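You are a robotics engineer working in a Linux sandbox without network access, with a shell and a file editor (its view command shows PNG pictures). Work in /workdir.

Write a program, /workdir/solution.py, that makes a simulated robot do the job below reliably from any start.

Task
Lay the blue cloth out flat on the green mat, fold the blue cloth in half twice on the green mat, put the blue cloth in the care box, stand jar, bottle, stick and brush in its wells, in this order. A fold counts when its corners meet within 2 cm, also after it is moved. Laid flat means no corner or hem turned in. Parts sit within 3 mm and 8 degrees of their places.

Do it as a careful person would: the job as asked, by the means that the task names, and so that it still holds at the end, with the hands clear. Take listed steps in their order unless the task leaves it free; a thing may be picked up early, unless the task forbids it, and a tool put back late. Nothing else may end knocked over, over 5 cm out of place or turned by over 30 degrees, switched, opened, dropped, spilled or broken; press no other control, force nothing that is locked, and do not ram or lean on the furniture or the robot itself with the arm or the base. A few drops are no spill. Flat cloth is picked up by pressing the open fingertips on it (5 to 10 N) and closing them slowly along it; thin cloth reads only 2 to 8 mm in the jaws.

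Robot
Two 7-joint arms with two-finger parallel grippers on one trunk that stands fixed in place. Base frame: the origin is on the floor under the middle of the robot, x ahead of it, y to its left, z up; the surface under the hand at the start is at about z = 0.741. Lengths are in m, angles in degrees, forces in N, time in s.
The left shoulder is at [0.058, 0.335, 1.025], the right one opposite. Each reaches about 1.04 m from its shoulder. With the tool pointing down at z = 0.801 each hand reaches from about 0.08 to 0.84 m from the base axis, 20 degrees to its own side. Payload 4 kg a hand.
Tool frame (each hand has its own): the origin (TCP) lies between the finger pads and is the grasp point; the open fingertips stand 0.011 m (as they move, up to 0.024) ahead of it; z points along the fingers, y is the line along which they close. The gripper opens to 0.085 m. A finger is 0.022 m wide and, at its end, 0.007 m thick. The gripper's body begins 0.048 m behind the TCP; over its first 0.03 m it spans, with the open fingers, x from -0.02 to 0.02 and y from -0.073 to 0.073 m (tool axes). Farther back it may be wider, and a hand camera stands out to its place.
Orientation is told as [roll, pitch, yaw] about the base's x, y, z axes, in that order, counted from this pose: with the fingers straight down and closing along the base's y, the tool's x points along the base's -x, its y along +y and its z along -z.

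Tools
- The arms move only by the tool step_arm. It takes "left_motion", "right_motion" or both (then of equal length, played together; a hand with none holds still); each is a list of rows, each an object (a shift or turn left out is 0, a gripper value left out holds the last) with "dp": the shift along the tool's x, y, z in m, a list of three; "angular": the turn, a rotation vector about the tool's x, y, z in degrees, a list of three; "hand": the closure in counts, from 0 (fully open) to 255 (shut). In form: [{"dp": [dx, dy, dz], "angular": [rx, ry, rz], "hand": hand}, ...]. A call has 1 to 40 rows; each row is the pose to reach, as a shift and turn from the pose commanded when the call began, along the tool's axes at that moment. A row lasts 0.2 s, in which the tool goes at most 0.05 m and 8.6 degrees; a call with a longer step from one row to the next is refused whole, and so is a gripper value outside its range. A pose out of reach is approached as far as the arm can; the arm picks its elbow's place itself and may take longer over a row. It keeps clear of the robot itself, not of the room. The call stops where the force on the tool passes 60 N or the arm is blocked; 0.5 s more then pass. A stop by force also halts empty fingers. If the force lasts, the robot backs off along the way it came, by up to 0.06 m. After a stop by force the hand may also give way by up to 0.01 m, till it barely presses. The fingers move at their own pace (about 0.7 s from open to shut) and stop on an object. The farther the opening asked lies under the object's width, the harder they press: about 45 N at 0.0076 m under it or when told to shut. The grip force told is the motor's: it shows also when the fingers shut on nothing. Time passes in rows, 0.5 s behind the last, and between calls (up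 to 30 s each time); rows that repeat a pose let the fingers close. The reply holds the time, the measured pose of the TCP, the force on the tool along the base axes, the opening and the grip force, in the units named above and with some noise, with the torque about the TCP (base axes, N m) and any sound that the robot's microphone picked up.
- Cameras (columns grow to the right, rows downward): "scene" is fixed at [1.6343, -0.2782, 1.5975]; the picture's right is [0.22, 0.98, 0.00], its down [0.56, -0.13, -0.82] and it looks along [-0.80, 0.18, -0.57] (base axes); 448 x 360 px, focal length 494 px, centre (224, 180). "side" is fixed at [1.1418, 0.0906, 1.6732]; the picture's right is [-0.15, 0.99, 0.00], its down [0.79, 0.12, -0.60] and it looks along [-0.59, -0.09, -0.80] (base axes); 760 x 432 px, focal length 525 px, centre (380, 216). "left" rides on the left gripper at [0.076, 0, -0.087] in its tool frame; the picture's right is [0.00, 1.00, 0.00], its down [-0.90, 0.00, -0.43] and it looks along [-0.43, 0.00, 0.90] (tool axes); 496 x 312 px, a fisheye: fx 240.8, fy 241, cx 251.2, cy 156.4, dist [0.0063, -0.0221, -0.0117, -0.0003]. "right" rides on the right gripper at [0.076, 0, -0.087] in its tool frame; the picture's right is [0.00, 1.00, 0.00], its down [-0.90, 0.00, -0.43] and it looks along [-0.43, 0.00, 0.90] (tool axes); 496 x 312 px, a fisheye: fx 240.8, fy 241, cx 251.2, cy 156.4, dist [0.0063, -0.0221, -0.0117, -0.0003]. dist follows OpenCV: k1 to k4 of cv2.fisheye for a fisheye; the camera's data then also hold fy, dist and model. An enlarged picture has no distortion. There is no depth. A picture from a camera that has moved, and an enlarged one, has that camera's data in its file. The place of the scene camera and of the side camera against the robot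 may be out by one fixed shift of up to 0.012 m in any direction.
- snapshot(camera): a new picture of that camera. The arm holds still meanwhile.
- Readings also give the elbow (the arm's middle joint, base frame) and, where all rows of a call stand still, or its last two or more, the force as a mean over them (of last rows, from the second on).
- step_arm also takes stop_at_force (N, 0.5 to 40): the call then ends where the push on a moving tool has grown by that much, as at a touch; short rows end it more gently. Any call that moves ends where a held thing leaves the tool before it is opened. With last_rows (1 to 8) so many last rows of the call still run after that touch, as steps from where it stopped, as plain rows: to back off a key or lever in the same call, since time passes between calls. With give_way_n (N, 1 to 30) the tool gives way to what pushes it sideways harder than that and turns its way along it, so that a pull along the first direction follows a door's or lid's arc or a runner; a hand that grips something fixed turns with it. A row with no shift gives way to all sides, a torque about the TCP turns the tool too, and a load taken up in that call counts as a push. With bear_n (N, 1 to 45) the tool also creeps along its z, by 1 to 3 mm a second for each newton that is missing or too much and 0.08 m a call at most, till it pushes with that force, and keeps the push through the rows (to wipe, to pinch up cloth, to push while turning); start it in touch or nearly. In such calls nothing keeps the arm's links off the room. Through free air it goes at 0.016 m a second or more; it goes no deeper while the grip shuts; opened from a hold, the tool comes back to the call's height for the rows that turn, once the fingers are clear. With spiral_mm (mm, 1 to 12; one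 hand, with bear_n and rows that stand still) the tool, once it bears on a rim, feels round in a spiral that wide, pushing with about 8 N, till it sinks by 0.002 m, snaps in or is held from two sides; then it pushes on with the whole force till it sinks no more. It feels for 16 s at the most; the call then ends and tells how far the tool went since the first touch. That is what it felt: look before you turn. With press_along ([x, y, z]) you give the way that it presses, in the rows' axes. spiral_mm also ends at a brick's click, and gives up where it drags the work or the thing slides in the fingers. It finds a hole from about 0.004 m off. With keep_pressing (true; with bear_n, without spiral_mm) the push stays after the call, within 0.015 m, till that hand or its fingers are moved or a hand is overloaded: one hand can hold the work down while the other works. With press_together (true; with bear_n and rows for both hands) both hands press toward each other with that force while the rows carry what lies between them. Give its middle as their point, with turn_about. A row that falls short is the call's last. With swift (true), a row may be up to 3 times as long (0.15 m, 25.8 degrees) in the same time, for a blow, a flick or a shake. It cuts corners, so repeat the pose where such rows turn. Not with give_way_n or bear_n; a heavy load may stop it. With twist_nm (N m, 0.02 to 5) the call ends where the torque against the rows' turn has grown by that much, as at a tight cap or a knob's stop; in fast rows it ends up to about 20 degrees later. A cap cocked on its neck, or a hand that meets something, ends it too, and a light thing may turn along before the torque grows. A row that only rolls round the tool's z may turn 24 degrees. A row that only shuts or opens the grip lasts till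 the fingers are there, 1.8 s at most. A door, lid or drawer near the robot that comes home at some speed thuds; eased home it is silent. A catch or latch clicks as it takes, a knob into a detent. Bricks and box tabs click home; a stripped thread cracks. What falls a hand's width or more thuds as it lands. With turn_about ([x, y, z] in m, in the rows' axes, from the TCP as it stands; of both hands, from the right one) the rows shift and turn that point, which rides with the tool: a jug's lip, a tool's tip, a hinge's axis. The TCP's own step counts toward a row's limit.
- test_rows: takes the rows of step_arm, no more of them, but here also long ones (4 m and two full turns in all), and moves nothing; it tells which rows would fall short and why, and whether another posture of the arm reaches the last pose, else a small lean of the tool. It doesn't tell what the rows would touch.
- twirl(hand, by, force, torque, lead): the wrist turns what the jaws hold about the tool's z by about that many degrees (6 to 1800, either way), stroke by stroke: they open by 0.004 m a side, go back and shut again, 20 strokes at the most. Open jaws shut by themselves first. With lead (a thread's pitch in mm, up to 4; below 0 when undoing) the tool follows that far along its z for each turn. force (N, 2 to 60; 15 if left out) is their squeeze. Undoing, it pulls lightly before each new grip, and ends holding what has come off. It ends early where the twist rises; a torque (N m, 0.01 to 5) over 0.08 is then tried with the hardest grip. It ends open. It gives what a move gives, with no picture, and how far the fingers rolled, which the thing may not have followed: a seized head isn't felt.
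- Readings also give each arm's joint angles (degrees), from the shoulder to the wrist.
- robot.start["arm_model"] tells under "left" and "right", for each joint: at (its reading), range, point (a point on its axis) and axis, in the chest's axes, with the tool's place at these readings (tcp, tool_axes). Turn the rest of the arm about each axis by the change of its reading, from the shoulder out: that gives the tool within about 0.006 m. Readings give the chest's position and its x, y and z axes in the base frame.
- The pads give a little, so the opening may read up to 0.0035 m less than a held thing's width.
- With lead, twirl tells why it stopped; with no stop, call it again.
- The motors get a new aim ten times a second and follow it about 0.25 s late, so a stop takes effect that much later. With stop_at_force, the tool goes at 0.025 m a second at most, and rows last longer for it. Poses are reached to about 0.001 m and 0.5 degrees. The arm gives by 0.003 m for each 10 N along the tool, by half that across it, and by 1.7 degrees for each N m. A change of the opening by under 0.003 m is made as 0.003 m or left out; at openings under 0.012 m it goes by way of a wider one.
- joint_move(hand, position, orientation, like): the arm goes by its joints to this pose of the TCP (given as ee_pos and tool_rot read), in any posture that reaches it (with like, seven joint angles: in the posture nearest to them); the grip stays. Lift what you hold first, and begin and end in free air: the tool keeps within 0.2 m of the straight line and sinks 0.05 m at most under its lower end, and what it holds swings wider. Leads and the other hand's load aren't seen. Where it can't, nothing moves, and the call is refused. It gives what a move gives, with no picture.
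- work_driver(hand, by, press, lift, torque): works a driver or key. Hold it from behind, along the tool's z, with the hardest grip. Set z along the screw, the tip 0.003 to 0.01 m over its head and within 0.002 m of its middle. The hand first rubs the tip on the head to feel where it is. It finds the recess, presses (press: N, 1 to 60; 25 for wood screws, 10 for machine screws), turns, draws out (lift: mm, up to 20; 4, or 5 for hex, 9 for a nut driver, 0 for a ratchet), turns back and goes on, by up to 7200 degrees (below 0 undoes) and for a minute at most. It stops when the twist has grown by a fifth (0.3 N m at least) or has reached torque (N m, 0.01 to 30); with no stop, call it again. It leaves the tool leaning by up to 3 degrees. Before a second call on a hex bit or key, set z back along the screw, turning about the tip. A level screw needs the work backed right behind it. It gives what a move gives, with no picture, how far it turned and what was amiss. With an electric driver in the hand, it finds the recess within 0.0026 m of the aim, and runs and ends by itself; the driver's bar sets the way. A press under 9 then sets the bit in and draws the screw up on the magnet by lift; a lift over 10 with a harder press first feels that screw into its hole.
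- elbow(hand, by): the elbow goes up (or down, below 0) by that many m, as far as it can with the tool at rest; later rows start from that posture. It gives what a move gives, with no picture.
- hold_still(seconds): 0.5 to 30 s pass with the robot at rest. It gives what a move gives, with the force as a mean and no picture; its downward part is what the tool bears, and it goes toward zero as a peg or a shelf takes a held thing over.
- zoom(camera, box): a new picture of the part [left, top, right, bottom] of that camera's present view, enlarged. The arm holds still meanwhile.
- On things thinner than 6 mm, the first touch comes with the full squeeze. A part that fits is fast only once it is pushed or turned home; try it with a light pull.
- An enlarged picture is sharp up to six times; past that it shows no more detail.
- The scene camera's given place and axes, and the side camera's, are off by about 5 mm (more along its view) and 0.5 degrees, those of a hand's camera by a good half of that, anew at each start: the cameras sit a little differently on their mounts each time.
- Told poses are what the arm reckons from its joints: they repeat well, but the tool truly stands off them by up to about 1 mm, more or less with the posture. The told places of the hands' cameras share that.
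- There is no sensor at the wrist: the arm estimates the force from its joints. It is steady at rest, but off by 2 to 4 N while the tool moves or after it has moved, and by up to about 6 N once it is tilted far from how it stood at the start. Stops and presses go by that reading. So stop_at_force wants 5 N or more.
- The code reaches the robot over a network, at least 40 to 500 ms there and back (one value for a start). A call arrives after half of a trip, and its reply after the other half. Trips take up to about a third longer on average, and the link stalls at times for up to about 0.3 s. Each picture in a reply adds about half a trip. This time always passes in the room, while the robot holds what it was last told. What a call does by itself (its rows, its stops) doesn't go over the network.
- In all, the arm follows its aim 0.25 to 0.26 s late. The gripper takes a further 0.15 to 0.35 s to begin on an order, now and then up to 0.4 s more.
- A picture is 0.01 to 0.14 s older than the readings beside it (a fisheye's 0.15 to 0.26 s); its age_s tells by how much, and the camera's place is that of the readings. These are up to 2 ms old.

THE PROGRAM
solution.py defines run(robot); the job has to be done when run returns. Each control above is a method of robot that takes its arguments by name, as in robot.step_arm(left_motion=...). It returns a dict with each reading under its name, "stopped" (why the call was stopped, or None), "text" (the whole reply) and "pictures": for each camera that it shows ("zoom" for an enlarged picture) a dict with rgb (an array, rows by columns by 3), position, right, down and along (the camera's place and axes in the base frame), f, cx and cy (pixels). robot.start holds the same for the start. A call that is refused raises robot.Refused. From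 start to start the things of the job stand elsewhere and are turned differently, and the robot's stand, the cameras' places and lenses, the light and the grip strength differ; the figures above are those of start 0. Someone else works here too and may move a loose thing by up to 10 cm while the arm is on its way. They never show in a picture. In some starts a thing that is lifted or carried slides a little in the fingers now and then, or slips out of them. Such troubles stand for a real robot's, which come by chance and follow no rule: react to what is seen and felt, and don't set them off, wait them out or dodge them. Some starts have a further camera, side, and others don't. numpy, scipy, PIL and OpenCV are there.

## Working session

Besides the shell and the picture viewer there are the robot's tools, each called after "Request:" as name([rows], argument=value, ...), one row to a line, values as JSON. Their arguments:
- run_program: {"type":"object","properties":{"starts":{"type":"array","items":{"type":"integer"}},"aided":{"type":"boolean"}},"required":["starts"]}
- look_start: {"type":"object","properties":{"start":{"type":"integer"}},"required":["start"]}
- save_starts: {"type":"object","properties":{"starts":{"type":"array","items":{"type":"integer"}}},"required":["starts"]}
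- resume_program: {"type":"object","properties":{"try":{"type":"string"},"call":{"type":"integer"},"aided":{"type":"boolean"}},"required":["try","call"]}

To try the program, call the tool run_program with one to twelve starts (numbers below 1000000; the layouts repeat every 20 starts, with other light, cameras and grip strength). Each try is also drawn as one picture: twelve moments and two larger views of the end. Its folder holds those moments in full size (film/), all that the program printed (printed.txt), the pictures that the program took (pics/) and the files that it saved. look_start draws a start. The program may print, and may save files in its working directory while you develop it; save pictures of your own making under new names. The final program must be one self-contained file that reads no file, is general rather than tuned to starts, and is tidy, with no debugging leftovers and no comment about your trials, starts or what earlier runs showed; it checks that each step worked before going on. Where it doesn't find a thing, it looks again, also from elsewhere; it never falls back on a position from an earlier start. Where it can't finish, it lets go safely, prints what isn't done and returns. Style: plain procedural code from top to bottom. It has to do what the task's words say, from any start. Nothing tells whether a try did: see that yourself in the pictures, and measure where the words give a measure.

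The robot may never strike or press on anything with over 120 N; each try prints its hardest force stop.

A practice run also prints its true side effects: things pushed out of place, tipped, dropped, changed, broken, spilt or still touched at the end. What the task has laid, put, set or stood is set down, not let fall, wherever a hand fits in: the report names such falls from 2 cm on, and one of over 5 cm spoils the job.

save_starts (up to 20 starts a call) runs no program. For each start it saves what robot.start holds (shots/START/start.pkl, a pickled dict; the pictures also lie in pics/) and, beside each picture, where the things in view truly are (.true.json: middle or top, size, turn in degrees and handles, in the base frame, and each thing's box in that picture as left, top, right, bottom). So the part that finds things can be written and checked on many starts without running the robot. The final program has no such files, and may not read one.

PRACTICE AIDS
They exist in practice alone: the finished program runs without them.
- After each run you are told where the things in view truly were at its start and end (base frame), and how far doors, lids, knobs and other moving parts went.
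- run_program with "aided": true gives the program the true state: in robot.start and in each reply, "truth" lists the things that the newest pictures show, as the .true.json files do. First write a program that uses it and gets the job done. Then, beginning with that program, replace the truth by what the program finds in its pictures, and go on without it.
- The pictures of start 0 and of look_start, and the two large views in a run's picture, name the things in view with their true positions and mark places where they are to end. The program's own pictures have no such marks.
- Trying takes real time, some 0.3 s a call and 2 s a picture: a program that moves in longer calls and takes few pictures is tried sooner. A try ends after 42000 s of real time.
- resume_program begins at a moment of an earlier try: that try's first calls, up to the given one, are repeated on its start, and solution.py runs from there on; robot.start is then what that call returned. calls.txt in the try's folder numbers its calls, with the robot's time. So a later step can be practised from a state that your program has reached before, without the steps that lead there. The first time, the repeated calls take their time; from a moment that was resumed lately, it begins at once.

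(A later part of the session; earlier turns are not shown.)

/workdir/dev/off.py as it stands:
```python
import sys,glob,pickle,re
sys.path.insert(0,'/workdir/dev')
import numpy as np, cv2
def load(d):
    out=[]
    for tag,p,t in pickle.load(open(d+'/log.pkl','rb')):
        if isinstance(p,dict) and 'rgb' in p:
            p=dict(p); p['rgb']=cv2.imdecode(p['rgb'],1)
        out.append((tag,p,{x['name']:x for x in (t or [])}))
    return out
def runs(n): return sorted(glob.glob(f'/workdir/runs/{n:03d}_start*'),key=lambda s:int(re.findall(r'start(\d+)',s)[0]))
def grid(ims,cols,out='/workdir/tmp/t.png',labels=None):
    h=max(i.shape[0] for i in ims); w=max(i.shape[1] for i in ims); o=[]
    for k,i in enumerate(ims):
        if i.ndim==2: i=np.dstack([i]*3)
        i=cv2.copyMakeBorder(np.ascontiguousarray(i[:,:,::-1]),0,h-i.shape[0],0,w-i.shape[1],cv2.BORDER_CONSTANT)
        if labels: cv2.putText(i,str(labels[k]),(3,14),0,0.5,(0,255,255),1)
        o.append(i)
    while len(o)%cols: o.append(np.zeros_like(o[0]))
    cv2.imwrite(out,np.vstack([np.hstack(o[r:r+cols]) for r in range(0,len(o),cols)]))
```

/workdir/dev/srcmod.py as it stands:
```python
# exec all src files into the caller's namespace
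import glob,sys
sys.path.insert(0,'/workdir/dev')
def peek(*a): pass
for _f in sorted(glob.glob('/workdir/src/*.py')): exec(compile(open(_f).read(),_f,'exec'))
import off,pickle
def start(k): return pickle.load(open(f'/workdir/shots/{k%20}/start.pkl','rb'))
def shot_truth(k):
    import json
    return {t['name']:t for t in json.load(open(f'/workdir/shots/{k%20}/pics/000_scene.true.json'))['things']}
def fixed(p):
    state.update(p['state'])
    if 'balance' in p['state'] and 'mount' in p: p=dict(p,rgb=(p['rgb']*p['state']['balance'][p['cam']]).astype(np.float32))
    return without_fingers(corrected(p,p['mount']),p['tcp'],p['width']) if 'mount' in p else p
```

```bash
cd /workdir; cat src/h_box.py src/i_things.py; sed -n '/^def bare_hem/,/^def tow/p' tmp/src_v027/f_fold.py; sed -n '/^def ledge_pose/,/^def tow/p' tmp/src_v028/f_fold.py
```

```text
# ---------------------------------------------------------------- the box

def look_round(hint, attempt):
    """Picture of a part of the table, and its middle: first the one round the hint, then others, then all askew."""
    patches = [state['mat'] + [ahead, aside] for ahead in (-0.04, 0.2) for aside in (-0.33, 0, 0.33)]
    patch = sorted(patches, key=lambda place: norm(place - hint))[attempt % len(patches)]
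    hand, other = HANDS if patch[1] > state['mat'][1] - 0.1 else HANDS[::-1]
    heading = bearing(hand, patch) + SIGN[hand] * 50 * (attempt // len(patches))
    travel({hand: look_pose(hand, above(patch), 0.42, heading), other: rest_pose(other)}, settle=1)
    return close_up(hand, above(patch), 0.27), patch


def note_wells(pic, centre, half):
    """Take down where the picture shows the wells, if it shows their whole row."""
    wells = {name: find_well(pic, name, centre, half) for name in WELLS}
    if any(place is None for place in wells.values()):
        return False
    gaps = np.diff(list(wells.values()), axis=0)
    if np.abs(norm(gaps) - 0.05).max() > 0.015 or norm(gaps.sum(0)) < 0.99 * norm(gaps).sum():
        return False
    state['wells'] = wells
    return True


def compartment():
    """The middle of the cloth's compartment, and the direction in which it lies from the wells."""
    first, last = state['wells']['jar'], state['wells']['brush']
    row = along(first - last)
    return (first + last) / 2 + 0.006 * row - 0.14 * square_to(row), -square_to(row)


def ground(place):
    """Height of what a thing would rest on at this place: the table, the wells' block or the stowed cloth."""
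    middle, out = compartment()
    ahead, aside = (place - middle) @ out, (place - middle) @ square_to(out)
    if abs(aside) > 0.107 or not -0.18 < ahead < 0.107:
        return 0.0
    return WELL_TOP if ahead < -0.103 else BOX_FLOOR + 0.008


def refine_mount(views):
    """Correct the right camera's mount and the table's height till the wells of all these views coincide."""
    seen = []
    for pic in views:
        for k, (name, place) in enumerate(state['wells'].items()):
            place = find_well(pic, name, place, 0.03)
            if place is not None:
                place = centred(pic, place, WELLS[name], WELL_TOP)
                seen.append((pic, k, WELLS[name], rim_rays(pic, place, WELLS[name], WELL_TOP)))
    if len(seen) < 9:
        return False
    spread = np.r_[[0.002] * 3, [0.004] * 3, 0.002, 0.0003]

    def misfit(x):
        parts = [x[:8] / spread]
        for pic, k, radius, rays in seen:
            rays = Rotation.from_rotvec(pic['axes'] @ x[3:6]).apply(rays)
            points = fall_on(pic['position'] + pic['axes'] @ x[:3], rays, state['table'] + WELL_TOP + x[6])
            parts.append(0.4 * np.arcsinh((norm(points - x[8 + 2 * k:10 + 2 * k]) - radius - x[7]) / 0.0002))
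        return np.concatenate(parts)

    x = least_squares(misfit, np.r_[np.zeros(8), np.ravel(list(state['wells'].values()))], x_scale=0.001).x
    peek('say', 'refined', len(seen), x[:8], float(np.median(np.abs(misfit(x)))), x[8:] - np.tile(state['mat'], 4))
    state['mount'][RIGHT] = state['mount'][RIGHT] + x[:6]
    state['table'] += x[6]
    state['wells'] = dict(zip(WELLS, x[8:].reshape(-1, 2)))
    return True


def survey_box():
    """Find the box and look at its wells from three sides."""
    for attempt in range(12):
        if note_wells(*look_round(state['mat'] - [0, 0.3], attempt), 0.25):
            middle, views = state['wells']['bottle'], []
            for heading in (90, 10, -70):
                travel({RIGHT: reaching(RIGHT, above(middle, 0.085), heading)}, grip={RIGHT: FULL}, settle=2, height=0.085)
                views.append(close_up(RIGHT, above(middle, WELL_TOP), 0.3))
            if any(note_wells(pic, middle, 0.2) for pic in views) and refine_mount(views):
                return
    raise Trouble('the box was not found')

# ---------------------------------------------------------------- standing the things in their wells

HOLD = 0.031            # fingertips above the foot of a standing thing
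LEEWAY = 0.018          # opening beyond a thing's width
SLANT = 55              # lean of the hand that takes a lying thing to set it up
LOW = 0.016             # its fingertips from that thing's foot


def relay():
    """The place on the mat where things pass from hand to hand."""
    return on_mat([0.49, state['mat'][1] - 0.02], 0.15)


def note_things(pic, centre, half):
    """Take down where the picture shows the things that are not in their wells yet; tells which it shows."""
    fits = {name: find_thing(pic, name, centre, half) for name in THINGS if name not in state['done']}
    found = {name: (place, turn) for name, (merit, place, turn) in fits.items()
             if (merit > 0.47 or merit > 0.38 and norm(state['things'].get(name, [place])[0] - place) < 0.015)
             and not any(other > merit and norm(there - place) < 0.02 for other, there, _ in fits.values())}
    peek('say', 'fits', *[(name, round(float(m), 2), turn, off_truth(name, p)) for name, (m, p, turn) in fits.items() if m > 0.3])
    state['things'].update(found)
    return found


def room(name, places, heading, extent):
    """The least gap between the other things and an oblong of this extent at any of these places."""
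    axes = np.array([unit(heading), unit(heading + 90)])
    return min([norm(np.maximum(np.abs((there - np.atleast_2d(places)) @ axes.T) - extent, 0)).min()
                - (width_of(other) if turn is None else height_of(other)) / 2
                for other, (there, turn) in state['things'].items() if other != name] + [0.02])


def hold_pose(hand, name, place, heading, lean=0, foot=0.0):
    """Pose that holds the thing standing at this place."""
    q = make_pose(hand, above(place, foot + HOLD + 0.012), heading, lean * unit(heading))
    return backed(q, tips_ahead(width_of(name)) - TIP - 0.012)


def roomy_pose(hand, name, place):
    """The hold on a standing thing that also reaches the relay place and leaves the fingers most room, if any."""
    best, choice = -np.inf, None
    for heading in bearing(hand, place) + np.arange(-90, 91, 10):
        leans = [lean for lean in sorted(range(-39, 40, 3), key=abs)
                 if all(within_reach(hand, hold_pose(hand, name, p, heading, lean)) for p in (place, relay()))]
        if leans:
            merit = room(name, place, heading, [0.014, (width_of(name) + LEEWAY) / 2 + 0.02])
            merit -= 0.0005 * abs(leans[0]) + 0.00002 * abs(heading - bearing(hand, place))
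            if merit > best:
                best, choice = merit, hold_pose(hand, name, place, heading, leans[0], ground(place))
    return choice


def has(hand, name):
    return abs(reading(hand, 'grip_width') - width_of(name)) < 0.005


def take(hand, name, q):
    """Come down round the thing and shut the fingers on it; tells whether they have it."""
    lying = state['things'][name][1] is not None
    go(hand, raised(hand, q, width_of(name) + 0.01 if lying else height_of(name) - HOLD + 0.01), speed=0.1)
    if not go(hand, q, speed=0.05, stop_at_force=8):
        if not lying or pose(hand)[2] > q[2] + 0.016:
            return False
        go(hand, shifted(pose(hand), 0, 0, 0.004), speed=0.05)
    set_grip([hand], 0)
    peek('say', 'take', hand, name, reading(hand, 'grip_width'), pose(hand)[2] - q[2], off_truth(name, q))
    return has(hand, name)


def release(hand, name):
    set_grip([hand], width_of(name) + 0.01)
    go(hand, backed(pose(hand), 0.065), speed=0.12)


def bring(hand, name, goal):
    """Carry the thing low to a pose, round the other things or else over them; tells whether it is still held."""
    start, lying = pose(hand), state['things'][name][1] is not None
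    extent = [0.055, 0.055] if lying else [width_of(name) / 2, width_of(name) / 2 + 0.016]
    vias = [start[:2] + far * unit(way) for far in (0.002, 0.05, 0.1, 0.2) for way in range(0, 360, 15)]
    vias = [via for via in vias if on_table(via) and 0.005 < room(
        name, np.vstack([np.linspace(start[:2], via, 20), np.linspace(via, goal[:2], 40)]), start[3], extent)]
    via = min(vias, key=lambda via: norm(via - start[:2]) + norm(goal[:2] - via), default=start[:2])
    boxed = any(ground(place) for place in np.linspace(start[:2], via, 5)) or ground(goal[:2])
    up = shifted(start, 0, 0, (0.095 if not vias else BOX_WALL + 0.016 if boxed else 0.02) - ground(start[:2]))
    go(hand, up, np.r_[via, up[2:]], np.r_[goal[:2], max(goal[2], up[2]), goal[3:]], goal, speed=0.15, settle=1)
    return has(hand, name)


def set_down(hand, name, q):
    if bring(hand, name, shifted(q, 0, 0, 0.014)):
        go(hand, shifted(q, 0, 0, -0.002), speed=0.015, stop_at_force=6)


def pass_on(hand, name):
    """Stand the thing on the relay place."""
    q = pose(hand)
    set_down(hand, name, hold_pose(hand, name, relay(), q[3], q[4:] @ unit(q[3]), 0.001))


def turn_round(hand, name):
    """Lay the lying thing on the relay place, square to the right arm."""
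    q, out = pose(hand), bearing(hand, relay())
    heading = out + wrap(2 * (bearing(RIGHT, relay()) + 90 - out)) / 2
    lean = (q[4:] @ unit(q[3])) * unit(heading)
    set_down(hand, name, make_pose(hand, above(relay(), 0.003 + 0.0002 * norm(lean)), heading, lean))


def set_upright(hand, name):
    """Swing the lying thing up by a right angle and stand it on the mat."""
    q = pose(hand)
    end = np.r_[above(q, LOW), q[3], (SLANT - 90) * unit(q[3])]
    go(hand, shifted(q, 0, 0, 0.025), shifted(end, 0, 0, 0.025), shifted(end, 0, 0, 0.012), speed=0.1)
    if has(hand, name):
        go(hand, shifted(end, 0, 0, -0.008), speed=0.012, stop_at_force=5)


def seat(name):
    """Feel the held thing down into its well; tells whether it went in."""
    q = hold_pose(RIGHT, name, state['wells'][name], pose(RIGHT)[3], foot=WELL_FLOOR)
    depth = WELL_TOP - WELL_FLOOR
    if not go(RIGHT, shifted(q, 0, 0, depth + 0.018), speed=0.1, settle=2):
        return False
    go(RIGHT, shifted(q, 0, 0, depth + 0.012), speed=0.03, settle=1)
    peek('say', 'aim', name, pose(RIGHT)[:2] - q[:2], off_truth(name, q), well_error(name))
    go(RIGHT, shifted(q, 0, 0, -0.002), speed=0.012, stop_at_force=6)
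    peek('say', 'down', pose(RIGHT)[:3] - q[:3], reading(RIGHT, 'contact_force'))
    if has(RIGHT, name) and pose(RIGHT)[2] > q[2] + depth - 0.007:
        step({RIGHT: [pose(RIGHT)] * 2}, bear_n=8, spiral_mm=3)
        peek('say', 'spiral', pose(RIGHT)[:3] - q[:3], state['now']['stopped'])
    return has(RIGHT, name) and pose(RIGHT)[2] < q[2] + depth - 0.007


def look_at_well(name):
    """From beside the well, take down where it is now; tells by how much it has moved, or None if it is not seen."""
    well = state['wells'][name]
    for radius, half in ((0.05, 0.03), (0.3, 0.15)):
        pic = close_up(RIGHT, above(well, WELL_TOP), radius)
        place = find_well(pic, name, well, half)
        if place is not None:
            shift = centred(pic, place, WELLS[name], WELL_TOP) - well
            state['wells'] = {other: there + shift for other, there in state['wells'].items()}
            state['things'].update({other: (state['wells'][other], None) for other in state['done']})
            peek('say', 'well', radius, shift)
            return norm(shift)
    return None


def put_in_well(hand, name):
    """Centre the held thing by a second, crosswise grip, bring it beside its well, look, and put it in."""
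    out, height = compartment()[1], BOX_WALL + 0.016
    q = make_pose(hand, [*state['things'][name][0], pose(hand)[2]], angle(out) + 90)
    set_grip([hand], width_of(name) + 0.01)
    go(hand, q, spin=80, speed=0.1, settle=1)
    set_grip([hand], 0)
    if not has(hand, name):
        return
    raise_elbows([hand])
    beside = 0.065 * out - 0.01 * square_to(out)
    for _ in range(3):
        if not bring(hand, name, hold_pose(hand, name, state['wells'][name] + beside, q[3], foot=height)):
            return
        moved = look_at_well(name)
        if moved is None:
            break
        if moved < 0.02:
            if seat(name) or not has(hand, name):
                return
            go(hand, *[hold_pose(hand, name, place, q[3], foot=height)
                       for place in (pose(hand), state['wells'][name] + beside)], speed=0.08)
            break
    pass_on(hand, name)


def in_well(name):
    """Whether the right hand, from over the well, sees the thing's top right above it."""
    well, (top, radius, _) = state['wells'][name], THINGS[name][-1]
    travel({RIGHT: hold_pose(RIGHT, name, well, pose(RIGHT)[3], foot=0.085)}, {RIGHT: 0.06}, settle=1, height=0.11)
    pic = close_up(RIGHT, above(well, 0.05), 0.06)
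    place = centred(pic, well, radius, WELL_FLOOR + top)
    fill = band_maps(plan(pic, grid(well, 0.6 * radius, CELL), WELL_FLOOR + top), name)[len(THINGS[name])].mean()
    peek('say', 'in well', name, fill, place - well, off_truth(name, well))
    return fill > 0.5 and norm(place - well) < 0.005


def next_move(name):
    """The hand that is to take the thing, its pose (None if it cannot reach) and what it is to do with it."""
    place, turn = state['things'][name]
    hand = RIGHT if place[1] < relay()[1] + 0.06 else LEFT
    if turn is None:
        q = hold_pose(RIGHT, name, place, 0, foot=ground(place))
        if room(name, place, 0, [0.05, 0.05]) > 0.01 and within_reach(RIGHT, shifted(q, 0, 0, 0.1)):
            return RIGHT, q, put_in_well
        return hand, roomy_pose(hand, name, place), pass_on
    foot, out = place - unit(turn) * height_of(name) / 2, bearing(hand, place)
    q = make_pose(RIGHT, above(foot + LOW * unit(turn), PAD), turn + 180, -SLANT * unit(turn))
    if norm(place - relay()) < 0.08 and abs(abs(q[3] - bearing(RIGHT, place)) - 90) < 25 and within_reach(RIGHT, q):
        return RIGHT, q, set_upright
    tip = above(foot + 0.026 * unit(turn), max(ground(place) - 0.006, 0.003))
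    return hand, reaching(hand, tip, out + wrap(2 * (turn - out)) / 2), turn_round


def reach_over(name):
    """Bring an open hand over the thing, searching for it if need be; tells the next move, or None."""
    hint, searches = state['things'].get(name, [state['mat'] + [0, 0.3]])[0], 0
    for _ in range(20):
        if name not in state['things']:
            note_things(*look_round(hint, searches), 0.25)
            searches += 1
            continue
        place, turn = state['things'][name]
        hand, q, action = next_move(name)
        if q is None:
            return None
        hover = raised(hand, q, 0.075) if turn is None else reaching(hand, above(place, 0.11), q[3])
        other = LEFT if hand == RIGHT else RIGHT
        opening = width_of(name) + LEEWAY + (0 if turn is None else 0.006)
        travel({hand: hover, other: rest_pose(other)}, grip={hand: opening}, settle=2, height=0.13)
        pic = close_up(hand, above(place, 0.03), 0.3)
        if name not in note_things(pic, place, 0.16):
            del state['things'][name]
            continue
        seen, lying = state['things'][name]
        if lying is None:
            top, radius, _ = THINGS[name][-1]
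            seen = centred(pic, seen, radius, ground(seen) + top)
            state['things'][name] = seen, None
        if norm(seen - place) < 0.015 and (lying is None) == (turn is None) and abs(wrap((lying or 0) - (turn or 0))) < 15:
            raise_elbows([hand])
            return hand, shifted(q, *(seen - place)), action
    return None


def stand_in_well(name):
    """Work the thing, wherever and however it lies, into the right hand and from there into its well."""
    for _ in range(14):
        found = reach_over(name)
        if found is None:
            break
        hand, q, action = found
        if take(hand, name, q):
            action(hand, name)
        release(hand, name)
        state['things'][name] = backed(pose(hand), -0.065)[:2], None
        if action == put_in_well and norm(pose(hand)[:2] - state['wells'][name]) < 0.08 and in_well(name):
            state['things'][name] = state['wells'][name], None
            state['done'].append(name)
            return
    raise Trouble(f'the {name} could not be stood in its well')
def bare_hem(hem, out):
    """Ruck the upper layer back from this point of the open hems, so that the lower one shows."""
    width, back = 0.06, DEV['back']
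    if not land({RIGHT: touch_pose(RIGHT, hem - (width / 2 + 0.013) * out, angle(out) - 90, width)}, width):
        return False
    widths = np.r_[np.linspace(width, width - back, 6)[1:], [width - back] * 3]
    knead(widths, {RIGHT: np.outer((width - np.r_[width, widths[:-1]]) / 2, -out)}, 6)
    return lift([RIGHT], 0.05)


def fold_twice(cloth):
    """Lift the doubled cloth by both ends of its short middle line and lay it down in four layers."""
    corners = facing(cloth)
    line = angle(corners[2] - corners[1] + corners[3] - corners[0]) - 90
    out, crease, hem = unit(line), corners[[0, 3]].mean(0), corners[1:3].mean(0)
    travel({LEFT: rest_pose(LEFT)})
    if not bare_hem(hem, out):
        return False
    peek('bared', above(hem), 0.1)
    outline = look_at_cloth(RIGHT, 0.21)['outline']
    hem = hem + out * ((outline[np.argsort(norm(outline - hem))[:8]] - hem) @ out).mean()
    aside = DEV['offset'] * square_to(out)
    poses = {LEFT: touch_pose(LEFT, crease + aside + DEV['inset'] * out, line, lean=24),
             RIGHT: touch_pose(RIGHT, hem + aside - DEV['overlap'] * out, line, lean=DEV['lean'])}
    if not pinch(poses):
        return False
    hold = grasp()
    half = np.mean([norm(corners[2] - corners[1]), norm(corners[3] - corners[0])]) / 2
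    spot = on_mat([0.57, -0.08], 0.11)
    foot, length = spot + [half / 2 + DEV['drag'], 0], half - PINCH / 2
    state['cloth'] = spot
    hold['seats'][LEFT][2] = -24
    carry(hold, (hold['middle'], 0.05, 0), speed=0.1, settle=1)
    DEV['tag'] = 'under'; close_up(RIGHT, above(hem), 0.06)
    if not carry(hold, (hold['middle'], length + 0.035, 0), speed=0.1):
        return False
    if not swing(hold, foot + [0.03, 0], length + 0.02, 90):
        return False
    peek('hang', above(foot, 0.08), 0.13)
    if not lay(hold, foot, unit(180), length, 0.018, lean=32, drag=DEV['drag']):
        return False
    peek('laid', above(spot), 0.13)
    slip_off()
    return True


def stow_cloth(cloth):
    """Take the folded cloth by the middle of its last crease and lay it in the box."""
    corners = facing(cloth)
    crease = corners[[0, 3]].mean(0)
    inward = along(corners[1:3].mean(0) - crease)
    length = norm(corners[1:3].mean(0) - crease) - 0.04
    if not nip(RIGHT, crease, inward, 0.04, angle(inward) - 90):
        return False
    hold = grasp([RIGHT], angle(inward) + 90)
    start, (middle, out) = hold['middle'], compartment()
    if not (carry(hold, (start + 0.015 * inward, 0.06, 0), (start + 0.06 * inward, 0.12, 0),
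                  (start + 0.09 * inward, 0.18, 0), speed=0.1)
            and swing(hold, middle + (length - 0.04) * out, 0.185, angle(out) + 90)):
        return False
    peek('say', 'stow', reading(RIGHT, 'grip_width'))
    peek('hang', above(hold['middle'], 0.12), 0.14)
    note_wells(snapshot(RIGHT), middle - 0.14 * out, 0.2)
    middle, out = compartment()
    hold['line'] = angle(out) + 90
    profile = ((length, 0.18), (length - 0.005, length + 0.02), (length - 0.025, length - 0.012),
               (0.4 * length, 0.55 * length), (0.015, 0.03), (0, 0.004))
    carry(hold, *[(middle + (back - 0.04) * out, BOX_FLOOR + z, 0) for back, z in profile], speed=0.08)
    widths = np.r_[np.linspace(0.013, 0.032, 4), 0.032, 0.032]
    step({RIGHT: [shifted(pose(RIGHT), *(-0.4 * w * out)) for w in np.r_[0, widths[:-1]]]}, {RIGHT: widths})
    lift([RIGHT], 0.08)
    state['cloth'] = middle
    return True
def ledge_pose(hem, line, overlap):
    """Pose of the right hand whose pads bear on no more than this strip along the edge of the hem."""
    q = touch_pose(RIGHT, hem - (PAD + overlap) * unit(line), line, lean=-DEV['lean'])
    if q is not None and q[4:] @ unit(line) < -7:
        return q
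    return touch_pose(RIGHT, hem + (PAD - overlap - 0.002) * unit(line), line)


def lift_double(cloth, line):
    """Pinch the doubled cloth at the middle of its crease and of its lower hem; gives the hold if both layers rise."""
    corners, out = facing(cloth), unit(line)
    crease, hem = corners[[0, 3]].mean(0), corners[1:3].mean(0)
    for attempt in range(4):
        outline = cloth['outline']
        hem = hem + out * ((outline[np.argsort(norm(outline - hem))[:10]] - hem) @ out).mean()
        poses = {LEFT: touch_pose(LEFT, crease + 0.018 * out, line, lean=22),
                 RIGHT: ledge_pose(hem, line, DEV['overlap'] + 0.002 * attempt)}
        peek('say', 'ledge', hem, poses[RIGHT])
        if pinch(poses):
            hold = grasp(keep_lean=True)
            carry(hold, (hold['middle'], 0.045, 0), speed=0.1, settle=1)
            DEV['tag'] = 'under'
            below = plan(close_up(RIGHT, above(hem), 0.06), grid(hem - 0.01 * out, 0.007, 0.001))
            peek('say', 'under', blue(below).mean())
            if blue(below).mean() < 0.3:
                return hold
            hold['seats'][RIGHT][0] += 0.012
            carry(hold, (hold['middle'], 0.012, 0), speed=0.06)
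        let_go()
        cloth = look_at_cloth(None, 0.21)
        peek('cloth', cloth)
    return None


def fold_twice(cloth):
    """Lift the doubled cloth by both ends of its short middle line and lay it down in four layers."""
    corners = facing(cloth)
    hold = lift_double(cloth, angle(corners[2] - corners[1] + corners[3] - corners[0]) - 90)
    if hold is None:
        return False
    half = np.mean([norm(corners[2] - corners[1]), norm(corners[3] - corners[0])]) / 2
    spot, way, drag = on_mat([0.6, 0], [0.045, 0.04]), unit(225), 0.045
    foot, length = spot - (half / 2 + drag) * way, half - PINCH / 2
    state['cloth'] = spot
    if not (carry(hold, (hold['middle'], length + 0.035, 0), speed=0.1)
            and swing(hold, foot - 0.02 * way, length + 0.02, 135)):
        return False
    peek('hang', above(foot, 0.08), 0.13)
    if not lay(hold, foot, way, length, 0.018, lean=32, drag=drag):
        return False
    slip_off(way)
    return True


def tow(start, heading, goal, way, trail):
```

```bash
cd /workdir; cat dev/x2.py dev/mkres.py; ls tries 2>/dev/null | tail -30; ls
```

```text
def run(robot):
    resume(robot); DEV.update(back=0.036,offset=0.0,inset=0.018,overlap=-0.003,lean=0)
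    c=look_at_cloth(None,0.21); ok=guarded(fold_twice,c); let_go(); c=look_at_cloth(None,0.15); peek('quarter',above(state['cloth']),0.13); print(ok,cloth_truth(),corners_mm())
# python3 dev/mkres.py RUN:START:CALL ... -> dev/saved.py with resume(robot)
import sys; sys.path.insert(0,'/workdir/dev')
from off import *
S={}
def plain(v): return {k:plain(x) for k,x in v.items()} if isinstance(v,dict) else np.round(v,6).tolist() if isinstance(v,(np.ndarray,np.floating)) else v
for a in sys.argv[1:]:
    r,s,c=a.split(':')[:3]; d=f'/workdir/runs/{int(r):03d}_start{s}'
    p=[p for tag,p,t in load(d) if isinstance(p,dict) and p.get('n',1e9)<=int(a.split(':')[-1])][-1]
    t=[float(l.split()[1]) for l in open(d+'/calls.txt') if l.split()[0]==c][0]
    S[t]=plain({k:v for k,v in p['state'].items() if k in('table','chest','mount','balance','mat','mat size','cloth','wells')})
open('/workdir/dev/saved.py','w').write(f'''SAVED={S}
def resume(robot):
    robot=Logged(robot); s=SAVED[min(SAVED,key=lambda t:abs(t-robot.start['time']))]
    arr=lambda v:{{k:arr(x) for k,x in v.items()}} if isinstance(v,dict) else np.array(v) if isinstance(v,list) else v
    state.update(arr(s),robot=robot,now=robot.start,things={{}},done=[])
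    DEV['pics']={{c:robot.r.snapshot(camera=c)['pictures'][c] for c in ('scene',*HANDS)}}
    state['lens']={{h:DEV['pics'][h] for h in HANDS}}; DEV['n']=3
def guarded(f,*a):
    try: return f(*a)
    except Exception as e:
        import traceback; print(f.__name__,state['now']['time'],traceback.format_exc()[-350:] if not isinstance(e,Trouble) else e); return None
def corners_mm():
    return np.round(np.array(truth('blue cloth')['own_corners'])*1000).astype(int).tolist()
''')
__pycache__
dev
pics
runs
shots
solution.py
src
start0
tmp
```

```bash
cd /workdir; cat tmp/v5.py; for s in 20 21 22 23 24 25 26 27 28 29 30 31; do echo "== $s"; grep -E " cloth | hem | haul|stretch" runs/029_start$s/notes.txt | sed -E 's/\[[0-9, ]+\]\) sides/) sides/; s/hem \[.*\] (-?1.0 neat .*)/hem \1/; s/stretch ([0-9]+) .*\]\] /stretch \1 /' | cut -c1-110 | head -22; done
```

```text
import sys; sys.path.insert(0,'/workdir/dev')
from srcmod import *
for n in map(int,sys.argv[1].split(',')):
  for d in off.runs(n):
    for i,(tag,p,T) in enumerate(off.load(d)):
        if 'look_at_cloth' in tag and p.get('model')!='fisheye' and p['cam'] in HANDS and 'blue cloth' in T and T['blue cloth']['lies_open']>0.88:
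            state.update(p['state']); pic=fixed(p); c=cloth_in(pic,state['cloth'])
            C=np.array(T['blue cloth']['own_corners'])
            print(n,d.split('start')[-1],i,T['blue cloth']['lies_open'],(norm(C-np.roll(C,1,0))*1000).astype(int),round(c['area']/HEM**2,2),(threads(c)[0]*1000).astype(int).tolist(),(missing(c)*1000).astype(int),lies_flat(c,0.0135))
== 20
19.4 cloth (0.27, ) sides [131, 316, 276, 85] gaps [44, 2, 60, 1] slack 243
19.4 haul
45.4 cloth (0.28, ) sides [138, 301, 246, 99] gaps [43, 3, 47, 2] slack 219
45.4 haul
70.8 cloth (0.64, ) sides [241, 182, 300, 330] gaps [1, 7, 3, 36] slack 135
70.8 hem 1.0 neat False 0
112.0 cloth (0.53, ) sides [317, 194, 205, 252] gaps [20, 3, 11, 1] slack 122
112.0 hem 1.0 neat True 0
153.5 cloth (0.4, ) sides [332, 110, 232, 187] gaps [13, 6, 9, 5] slack 211
153.5 hem -1.0 neat True 0
197.8 cloth (0.94, ) sides [307, 299, 314, 313] gaps [7, 2, 3, 25] slack 21
197.8 hem -1.0 neat True 0
243.9 cloth (0.95, ) sides [303, 304, 314, 317] gaps [8, 4, 1, 16] slack 17
243.9 stretch 7 0.0174
272.0 cloth (0.94, ) sides [312, 310, 293, 316] gaps [3, 2, 2, 8] slack 28
272.0 stretch 13 0.0282
299.5 cloth (0.92, ) sides [303, 310, 297, 306] gaps [3, 7, 13, 4] slack 29
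299.5 stretch 13 0.0292
328.1 cloth (0.87, ) sides [316, 278, 286, 297] gaps [10, 3, 4, 9] slack 36
328.1 hem -1.0 neat True 0
== 21
19.7 cloth (0.26, ) sides [268, 244, 85, 161] gaps [4, 15, 2, 42] slack 255
19.7 haul
42.6 cloth (0.27, ) sides [266, 239, 85, 157] gaps [4, 14, 2, 39] slack 247
42.6 haul
67.6 cloth (0.68, ) sides [270, 208, 267, 305] gaps [4, 7, 1, 8] slack 106
67.6 haul
85.5 cloth (0.68, ) sides [276, 217, 255, 295] gaps [1, 7, 2, 3] slack 95
85.5 hem 1.0 neat False 0
123.8 cloth (0.83, ) sides [285, 314, 298, 262] gaps [20, 3, 17, 1] slack 61
123.8 hem -1.0 neat True 0
165.7 cloth (0.99, ) sides [316, 309, 313, 317] gaps [2, 9, 1, 0] slack 10
199.3 cloth (0.51, ) sides [318, 157, 316, 160] gaps [3, 3, 1, 2] slack 162
222.9 cloth (0.48, ) sides [315, 155, 302, 162] gaps [11, 4, 4, 3] slack 162
== 22
20.1 cloth (0.28, ) sides [342, 421, 53, 150] gaps [5, 66, 84, 41] slack 298
20.1 haul
43.0 cloth (0.77, ) sides [314, 220, 313, 266] gaps [4, 5, 3, 3] slack 97
43.0 hem 1.0 neat True 0
84.0 cloth (0.85, ) sides [246, 316, 284, 313] gaps [0, 3, 6, 4] slack 67
84.0 hem -1.0 neat True 0
121.5 cloth (0.33, ) sides [162, 228, 419, 137] gaps [38, 1, 75, 2] slack 198
121.5 haul
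147.7 cloth (0.28, ) sides [132, 220, 100, 340] gaps [16, 35, 8, 21] slack 236
147.7 hem -1.0 neat False 1
189.1 cloth (0.63, ) sides [325, 192, 249, 317] gaps [9, 36, 8, 18] slack 155
189.1 hem 1.0 neat True 0
218.5 cloth (0.61, ) sides [328, 211, 211, 312] gaps [15, 25, 13, 16] slack 127
218.5 hem -1.0 neat True 1
== 23
16.3 cloth (0.28, ) sides [339, 391, 20, 155] gaps [10, 81, 49, 33] slack 298
16.3 haul
33.9 cloth (0.75, ) sides [312, 205, 309, 276] gaps [6, 5, 3, 2] slack 104
33.9 hem 1.0 neat True 0
74.9 cloth (0.79, ) sides [253, 314, 253, 313] gaps [5, 2, 3, 2] slack 64
74.9 hem 1.0 neat True 0
112.2 cloth (0.72, ) sides [308, 262, 309, 200] gaps [5, 11, 8, 2] slack 107
112.2 hem -1.0 neat True 0
153.2 cloth (0.98, ) sides [308, 316, 316, 314] gaps [4, 0, 3, 4] slack 9
185.9 cloth (0.5, ) sides [157, 315, 158, 321] gaps [4, 2, 1, 4] slack 167
267.6 cloth (0.29, ) sides [133, 169, 168, 218] gaps [6, 5, 7, 13] slack 184
299.6 cloth (0.29, ) sides [143, 172, 166, 219] gaps [13, 4, 8, 15] slack 181
== 24
25.2 cloth (0.27, ) sides [277, 122, 194, 162] gaps [6, 23, 3, 56] slack 209
25.2 haul
50.7 cloth (0.81, ) sides [312, 227, 312, 284] gaps [4, 6, 2, 3] slack 89
50.7 hem 1.0 neat True 0
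91.0 cloth (0.8, ) sides [246, 309, 261, 314] gaps [2, 2, 2, 6] slack 68
91.0 hem -1.0 neat True 0
136.0 cloth (0.97, ) sides [312, 299, 316, 317] gaps [4, 5, 1, 4] slack 17
136.0 stretch 6 0.017
164.3 cloth (0.95, ) sides [313, 305, 296, 316] gaps [7, 11, 3, 2] slack 18
164.3 stretch 13 0.0179
195.8 cloth (0.93, ) sides [295, 301, 308, 312] gaps [4, 12, 10, 4] slack 28
195.8 stretch 7 0.0275
224.3 cloth (0.89, ) sides [304, 282, 285, 319] gaps [13, 12, 8, 2] slack 33
224.3 hem -1.0 neat True 0
251.2 cloth (0.88, ) sides [306, 291, 271, 320] gaps [10, 20, 11, 3] slack 50
251.2 stretch 13 0.0501
281.0 cloth (0.87, ) sides [325, 294, 273, 293] gaps [11, 6, 15, 1] slack 41
281.0 stretch 6 0.0329
311.1 cloth (0.89, ) sides [295, 279, 297, 319] gaps [10, 8, 12, 8] slack 37
311.1 stretch 7 0.0275
311.1 stretch 6 0.0374
337.6 cloth (0.9, ) sides [284, 286, 313, 304] gaps [3, 1, 1, 13] slack 28
== 25
18.0 cloth (0.28, ) sides [324, 505, 158, 162] gaps [3, 55, 176, 35] slack 302
18.0 haul
37.3 cloth (0.77, ) sides [314, 215, 310, 272] gaps [6, 6, 1, 4] slack 99
37.3 hem 1.0 neat True 0
73.9 cloth (0.78, ) sides [248, 312, 257, 313] gaps [10, 0, 6, 8] slack 69
73.9 hem -1.0 neat True 0
115.0 cloth (0.89, ) sides [274, 317, 283, 312] gaps [6, 2, 4, 8] slack 43
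115.0 stretch 7 0.0426
144.3 cloth (0.9, ) sides [316, 297, 267, 320] gaps [15, 13, 3, 2] slack 45
144.3 stretch 13 0.0447
170.8 cloth (0.96, ) sides [304, 301, 321, 313] gaps [6, 12, 7, 7] slack 24
170.8 stretch 6 0.0204
192.4 cloth (0.9, ) sides [281, 283, 317, 311] gaps [3, 2, 3, 13] slack 30
192.4 stretch 8 0.0233
221.4 cloth (0.93, ) sides [313, 298, 306, 306] gaps [6, 13, 6, 2] slack 15
221.4 stretch 0 0.0117
249.7 cloth (0.94, ) sides [283, 305, 319, 321] gaps [10, 11, 7, 5] slack 40
249.7 stretch 7 0.04
280.1 cloth (0.96, ) sides [303, 310, 317, 299] gaps [6, 7, 6, 1] slack 17
280.1 stretch 0 0.0169
309.1 cloth (0.94, ) sides [274, 307, 315, 320] gaps [5, 6, 5, 5] slack 45
309.1 stretch 9 0.0254
== 26
20.0 cloth (0.27, ) sides [152, 324, 263, 68] gaps [37, 8, 50, 3] slack 262
20.0 haul
39.4 cloth (0.72, ) sides [316, 180, 307, 285] gaps [6, 8, 6, 10] slack 125
39.4 hem 1.0 neat True 0
77.3 cloth (0.81, ) sides [251, 310, 256, 314] gaps [8, 2, 3, 1] slack 64
77.3 hem -1.0 neat True 0
120.0 cloth (0.97, ) sides [311, 317, 300, 315] gaps [7, 3, 3, 4] slack 18
120.0 stretch 13 0.0181
145.0 cloth (0.96, ) sides [299, 305, 315, 317] gaps [8, 2, 6, 6] slack 17
145.0 stretch 7 0.017
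169.7 cloth (0.95, ) sides [307, 302, 303, 318] gaps [12, 16, 9, 2] slack 20
169.7 stretch 6 0.0169
191.8 cloth (0.93, ) sides [295, 299, 313, 307] gaps [4, 3, 1, 6] slack 18
191.8 stretch 8 0.0127
218.3 cloth (0.92, ) sides [303, 315, 305, 284] gaps [7, 14, 3, 1] slack 32
218.3 hem -1.0 neat True 0
263.7 cloth (0.9, ) sides [317, 267, 302, 300] gaps [6, 4, 12, 6] slack 43
263.7 stretch 6 0.0425
289.8 cloth (0.95, ) sides [317, 286, 308, 320] gaps [9, 10, 3, 2] slack 33
289.8 stretch 6 0.0329
313.1 cloth (0.94, ) sides [296, 299, 317, 312] gaps [2, 3, 3, 5] slack 19
313.1 stretch 7 0.0188
== 27
25.9 cloth (0.24, ) sides [276, 187, 113, 142] gaps [9, 7, 7, 34] slack 216
25.9 haul
60.3 cloth (0.34, ) sides [240, 218, 83, 223] gaps [10, 1, 19, 43] slack 258
60.3 haul
103.2 cloth (0.37, ) sides [228, 212, 112, 220] gaps [12, 5, 9, 30] slack 213
103.2 haul
131.3 cloth (0.37, ) sides [209, 189, 126, 225] gaps [12, 3, 3, 28] slack 203
131.3 haul
154.9 cloth (0.36, ) sides [82, 232, 267, 190] gaps [19, 2, 11, 17] slack 235
154.9 haul
170.9 cloth (0.36, ) sides [80, 232, 268, 194] gaps [20, 3, 12, 18] slack 235
170.9 haul
186.9 cloth (0.36, ) sides [83, 232, 266, 191] gaps [20, 3, 11, 16] slack 231
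186.9 haul
== 28
19.7 cloth (0.29, ) sides [296, 232, 77, 156] gaps [11, 31, 11, 28] slack 251
19.7 haul
38.4 cloth (0.79, ) sides [311, 227, 313, 275] gaps [4, 5, 4, 2] slack 92
38.4 hem 1.0 neat True 0
78.2 cloth (0.83, ) sides [257, 314, 266, 310] gaps [4, 2, 5, 3] slack 60
78.2 hem -1.0 neat True 0
121.6 cloth (0.92, ) sides [312, 267, 317, 316] gaps [6, 5, 2, 7] slack 49
121.6 stretch 6 0.049
146.9 cloth (0.99, ) sides [316, 304, 310, 315] gaps [3, 6, 4, 4] slack 13
178.0 cloth (0.5, ) sides [155, 312, 160, 324] gaps [9, 2, 2, 7] slack 166
207.4 cloth (0.48, ) sides [321, 160, 284, 160] gaps [14, 23, 2, 1] slack 172
== 29
18.7 cloth (0.24, ) sides [303, 142, 130, 146] gaps [24, 19, 16, 23] slack 197
18.7 haul
42.8 cloth (0.86, ) sides [306, 221, 324, 340] gaps [4, 8, 12, 24] slack 107
42.8 hem 1.0 neat True 0
86.5 cloth (0.81, ) sides [251, 313, 263, 307] gaps [11, 4, 7, 2] slack 67
86.5 hem -1.0 neat True 0
130.9 cloth (0.99, ) sides [311, 319, 317, 311] gaps [7, 2, 2, 4] slack 12
167.2 cloth (0.5, ) sides [156, 318, 159, 320] gaps [2, 2, 2, 5] slack 166
221.6 cloth (0.27, ) sides [159, 164, 157, 178] gaps [9, 4, 2, 4] slack 163
261.1 cloth (0.27, ) sides [190, 165, 162, 157] gaps [5, 9, 2, 2] slack 160
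== 30
24.5 cloth (0.28, ) sides [347, 335, 25, 149] gaps [5, 72, 18, 34] slack 298
24.5 haul
46.1 cloth (0.78, ) sides [314, 224, 311, 269] gaps [4, 5, 1, 2] slack 89
46.1 hem 1.0 neat False 0
86.9 cloth (0.26, ) sides [419, 191, 296, 760] gaps [481, 64, 16, 32] slack 294
86.9 hem -1.0 neat True 1
135.0 cloth (0.73, ) sides [240, 298, 233, 317] gaps [6, 7, 6, 6] slack 77
135.0 hem 1.0 neat True 0
164.1 cloth (0.74, ) sides [303, 226, 312, 249] gaps [2, 4, 7, 8] slack 94
164.1 hem -1.0 neat True 1
210.6 cloth (0.82, ) sides [308, 264, 317, 261] gaps [4, 7, 2, 2] slack 56
210.6 stretch 6 0.0557
210.6 stretch 0 0.0554
257.1 cloth (0.85, ) sides [324, 138, 353, 313] gaps [3, 14, 3, 22] slack 197
257.1 stretch 3 0.1261
257.1 hem 1.0 neat True 0
281.9 cloth (0.85, ) sides [321, 151, 348, 315] gaps [3, 13, 2, 25] slack 182
281.9 hem 1.0 neat True 1
== 31
17.6 cloth (0.25, ) sides [285, 218, 65, 158] gaps [8, 13, 3, 36] slack 264
17.6 haul
36.5 cloth (0.79, ) sides [314, 225, 310, 276] gaps [5, 7, 2, 1] slack 85
36.5 hem 1.0 neat True 0
76.0 cloth (0.84, ) sides [262, 313, 263, 313] gaps [21, 2, 1, 2] slack 58
76.0 hem -1.0 neat True 0
116.4 cloth (0.97, ) sides [309, 300, 321, 319] gaps [6, 6, 3, 4] slack 20
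116.4 stretch 6 0.0197
141.4 cloth (0.96, ) sides [313, 308, 302, 311] gaps [5, 7, 3, 1] slack 8
175.0 cloth (0.5, ) sides [157, 315, 159, 317] gaps [6, 3, 3, 5] slack 166
203.8 cloth (0.49, ) sides [315, 155, 305, 160] gaps [8, 7, 6, 4] slack 168
```

```bash
cd /workdir; cat dev/show.py; python3 dev/show.py 27 300 4 'under|bared' ; grep -h under runs/028_start*/notes.txt
```

```text
import sys; sys.path.insert(0,'/workdir/dev')
from off import *
n=int(sys.argv[1]); w=int(sys.argv[2]); cols=int(sys.argv[3]); pat=sys.argv[4] if len(sys.argv)>4 else '.'; st=sys.argv[5].split(',') if len(sys.argv)>5 else None
ims=[];lab=[]
for d in runs(n):
    s=d.split('start')[-1]
    if st and s not in st: continue
    for i,(tag,p,t) in enumerate(load(d)):
        if re.search(pat,tag) and isinstance(p,dict) and 'rgb' in p:
            k=w/max(p['rgb'].shape[:2]); ims.append(cv2.resize(p['rgb'],None,fx=k,fy=k,interpolation=cv2.INTER_AREA)); lab.append(f'{s} {i} {tag}')
grid(ims,cols,labels=lab)
164.2 under 0.0
173.3 under 0.0
203.7 under 0.4222
236.2 under 0.0
```

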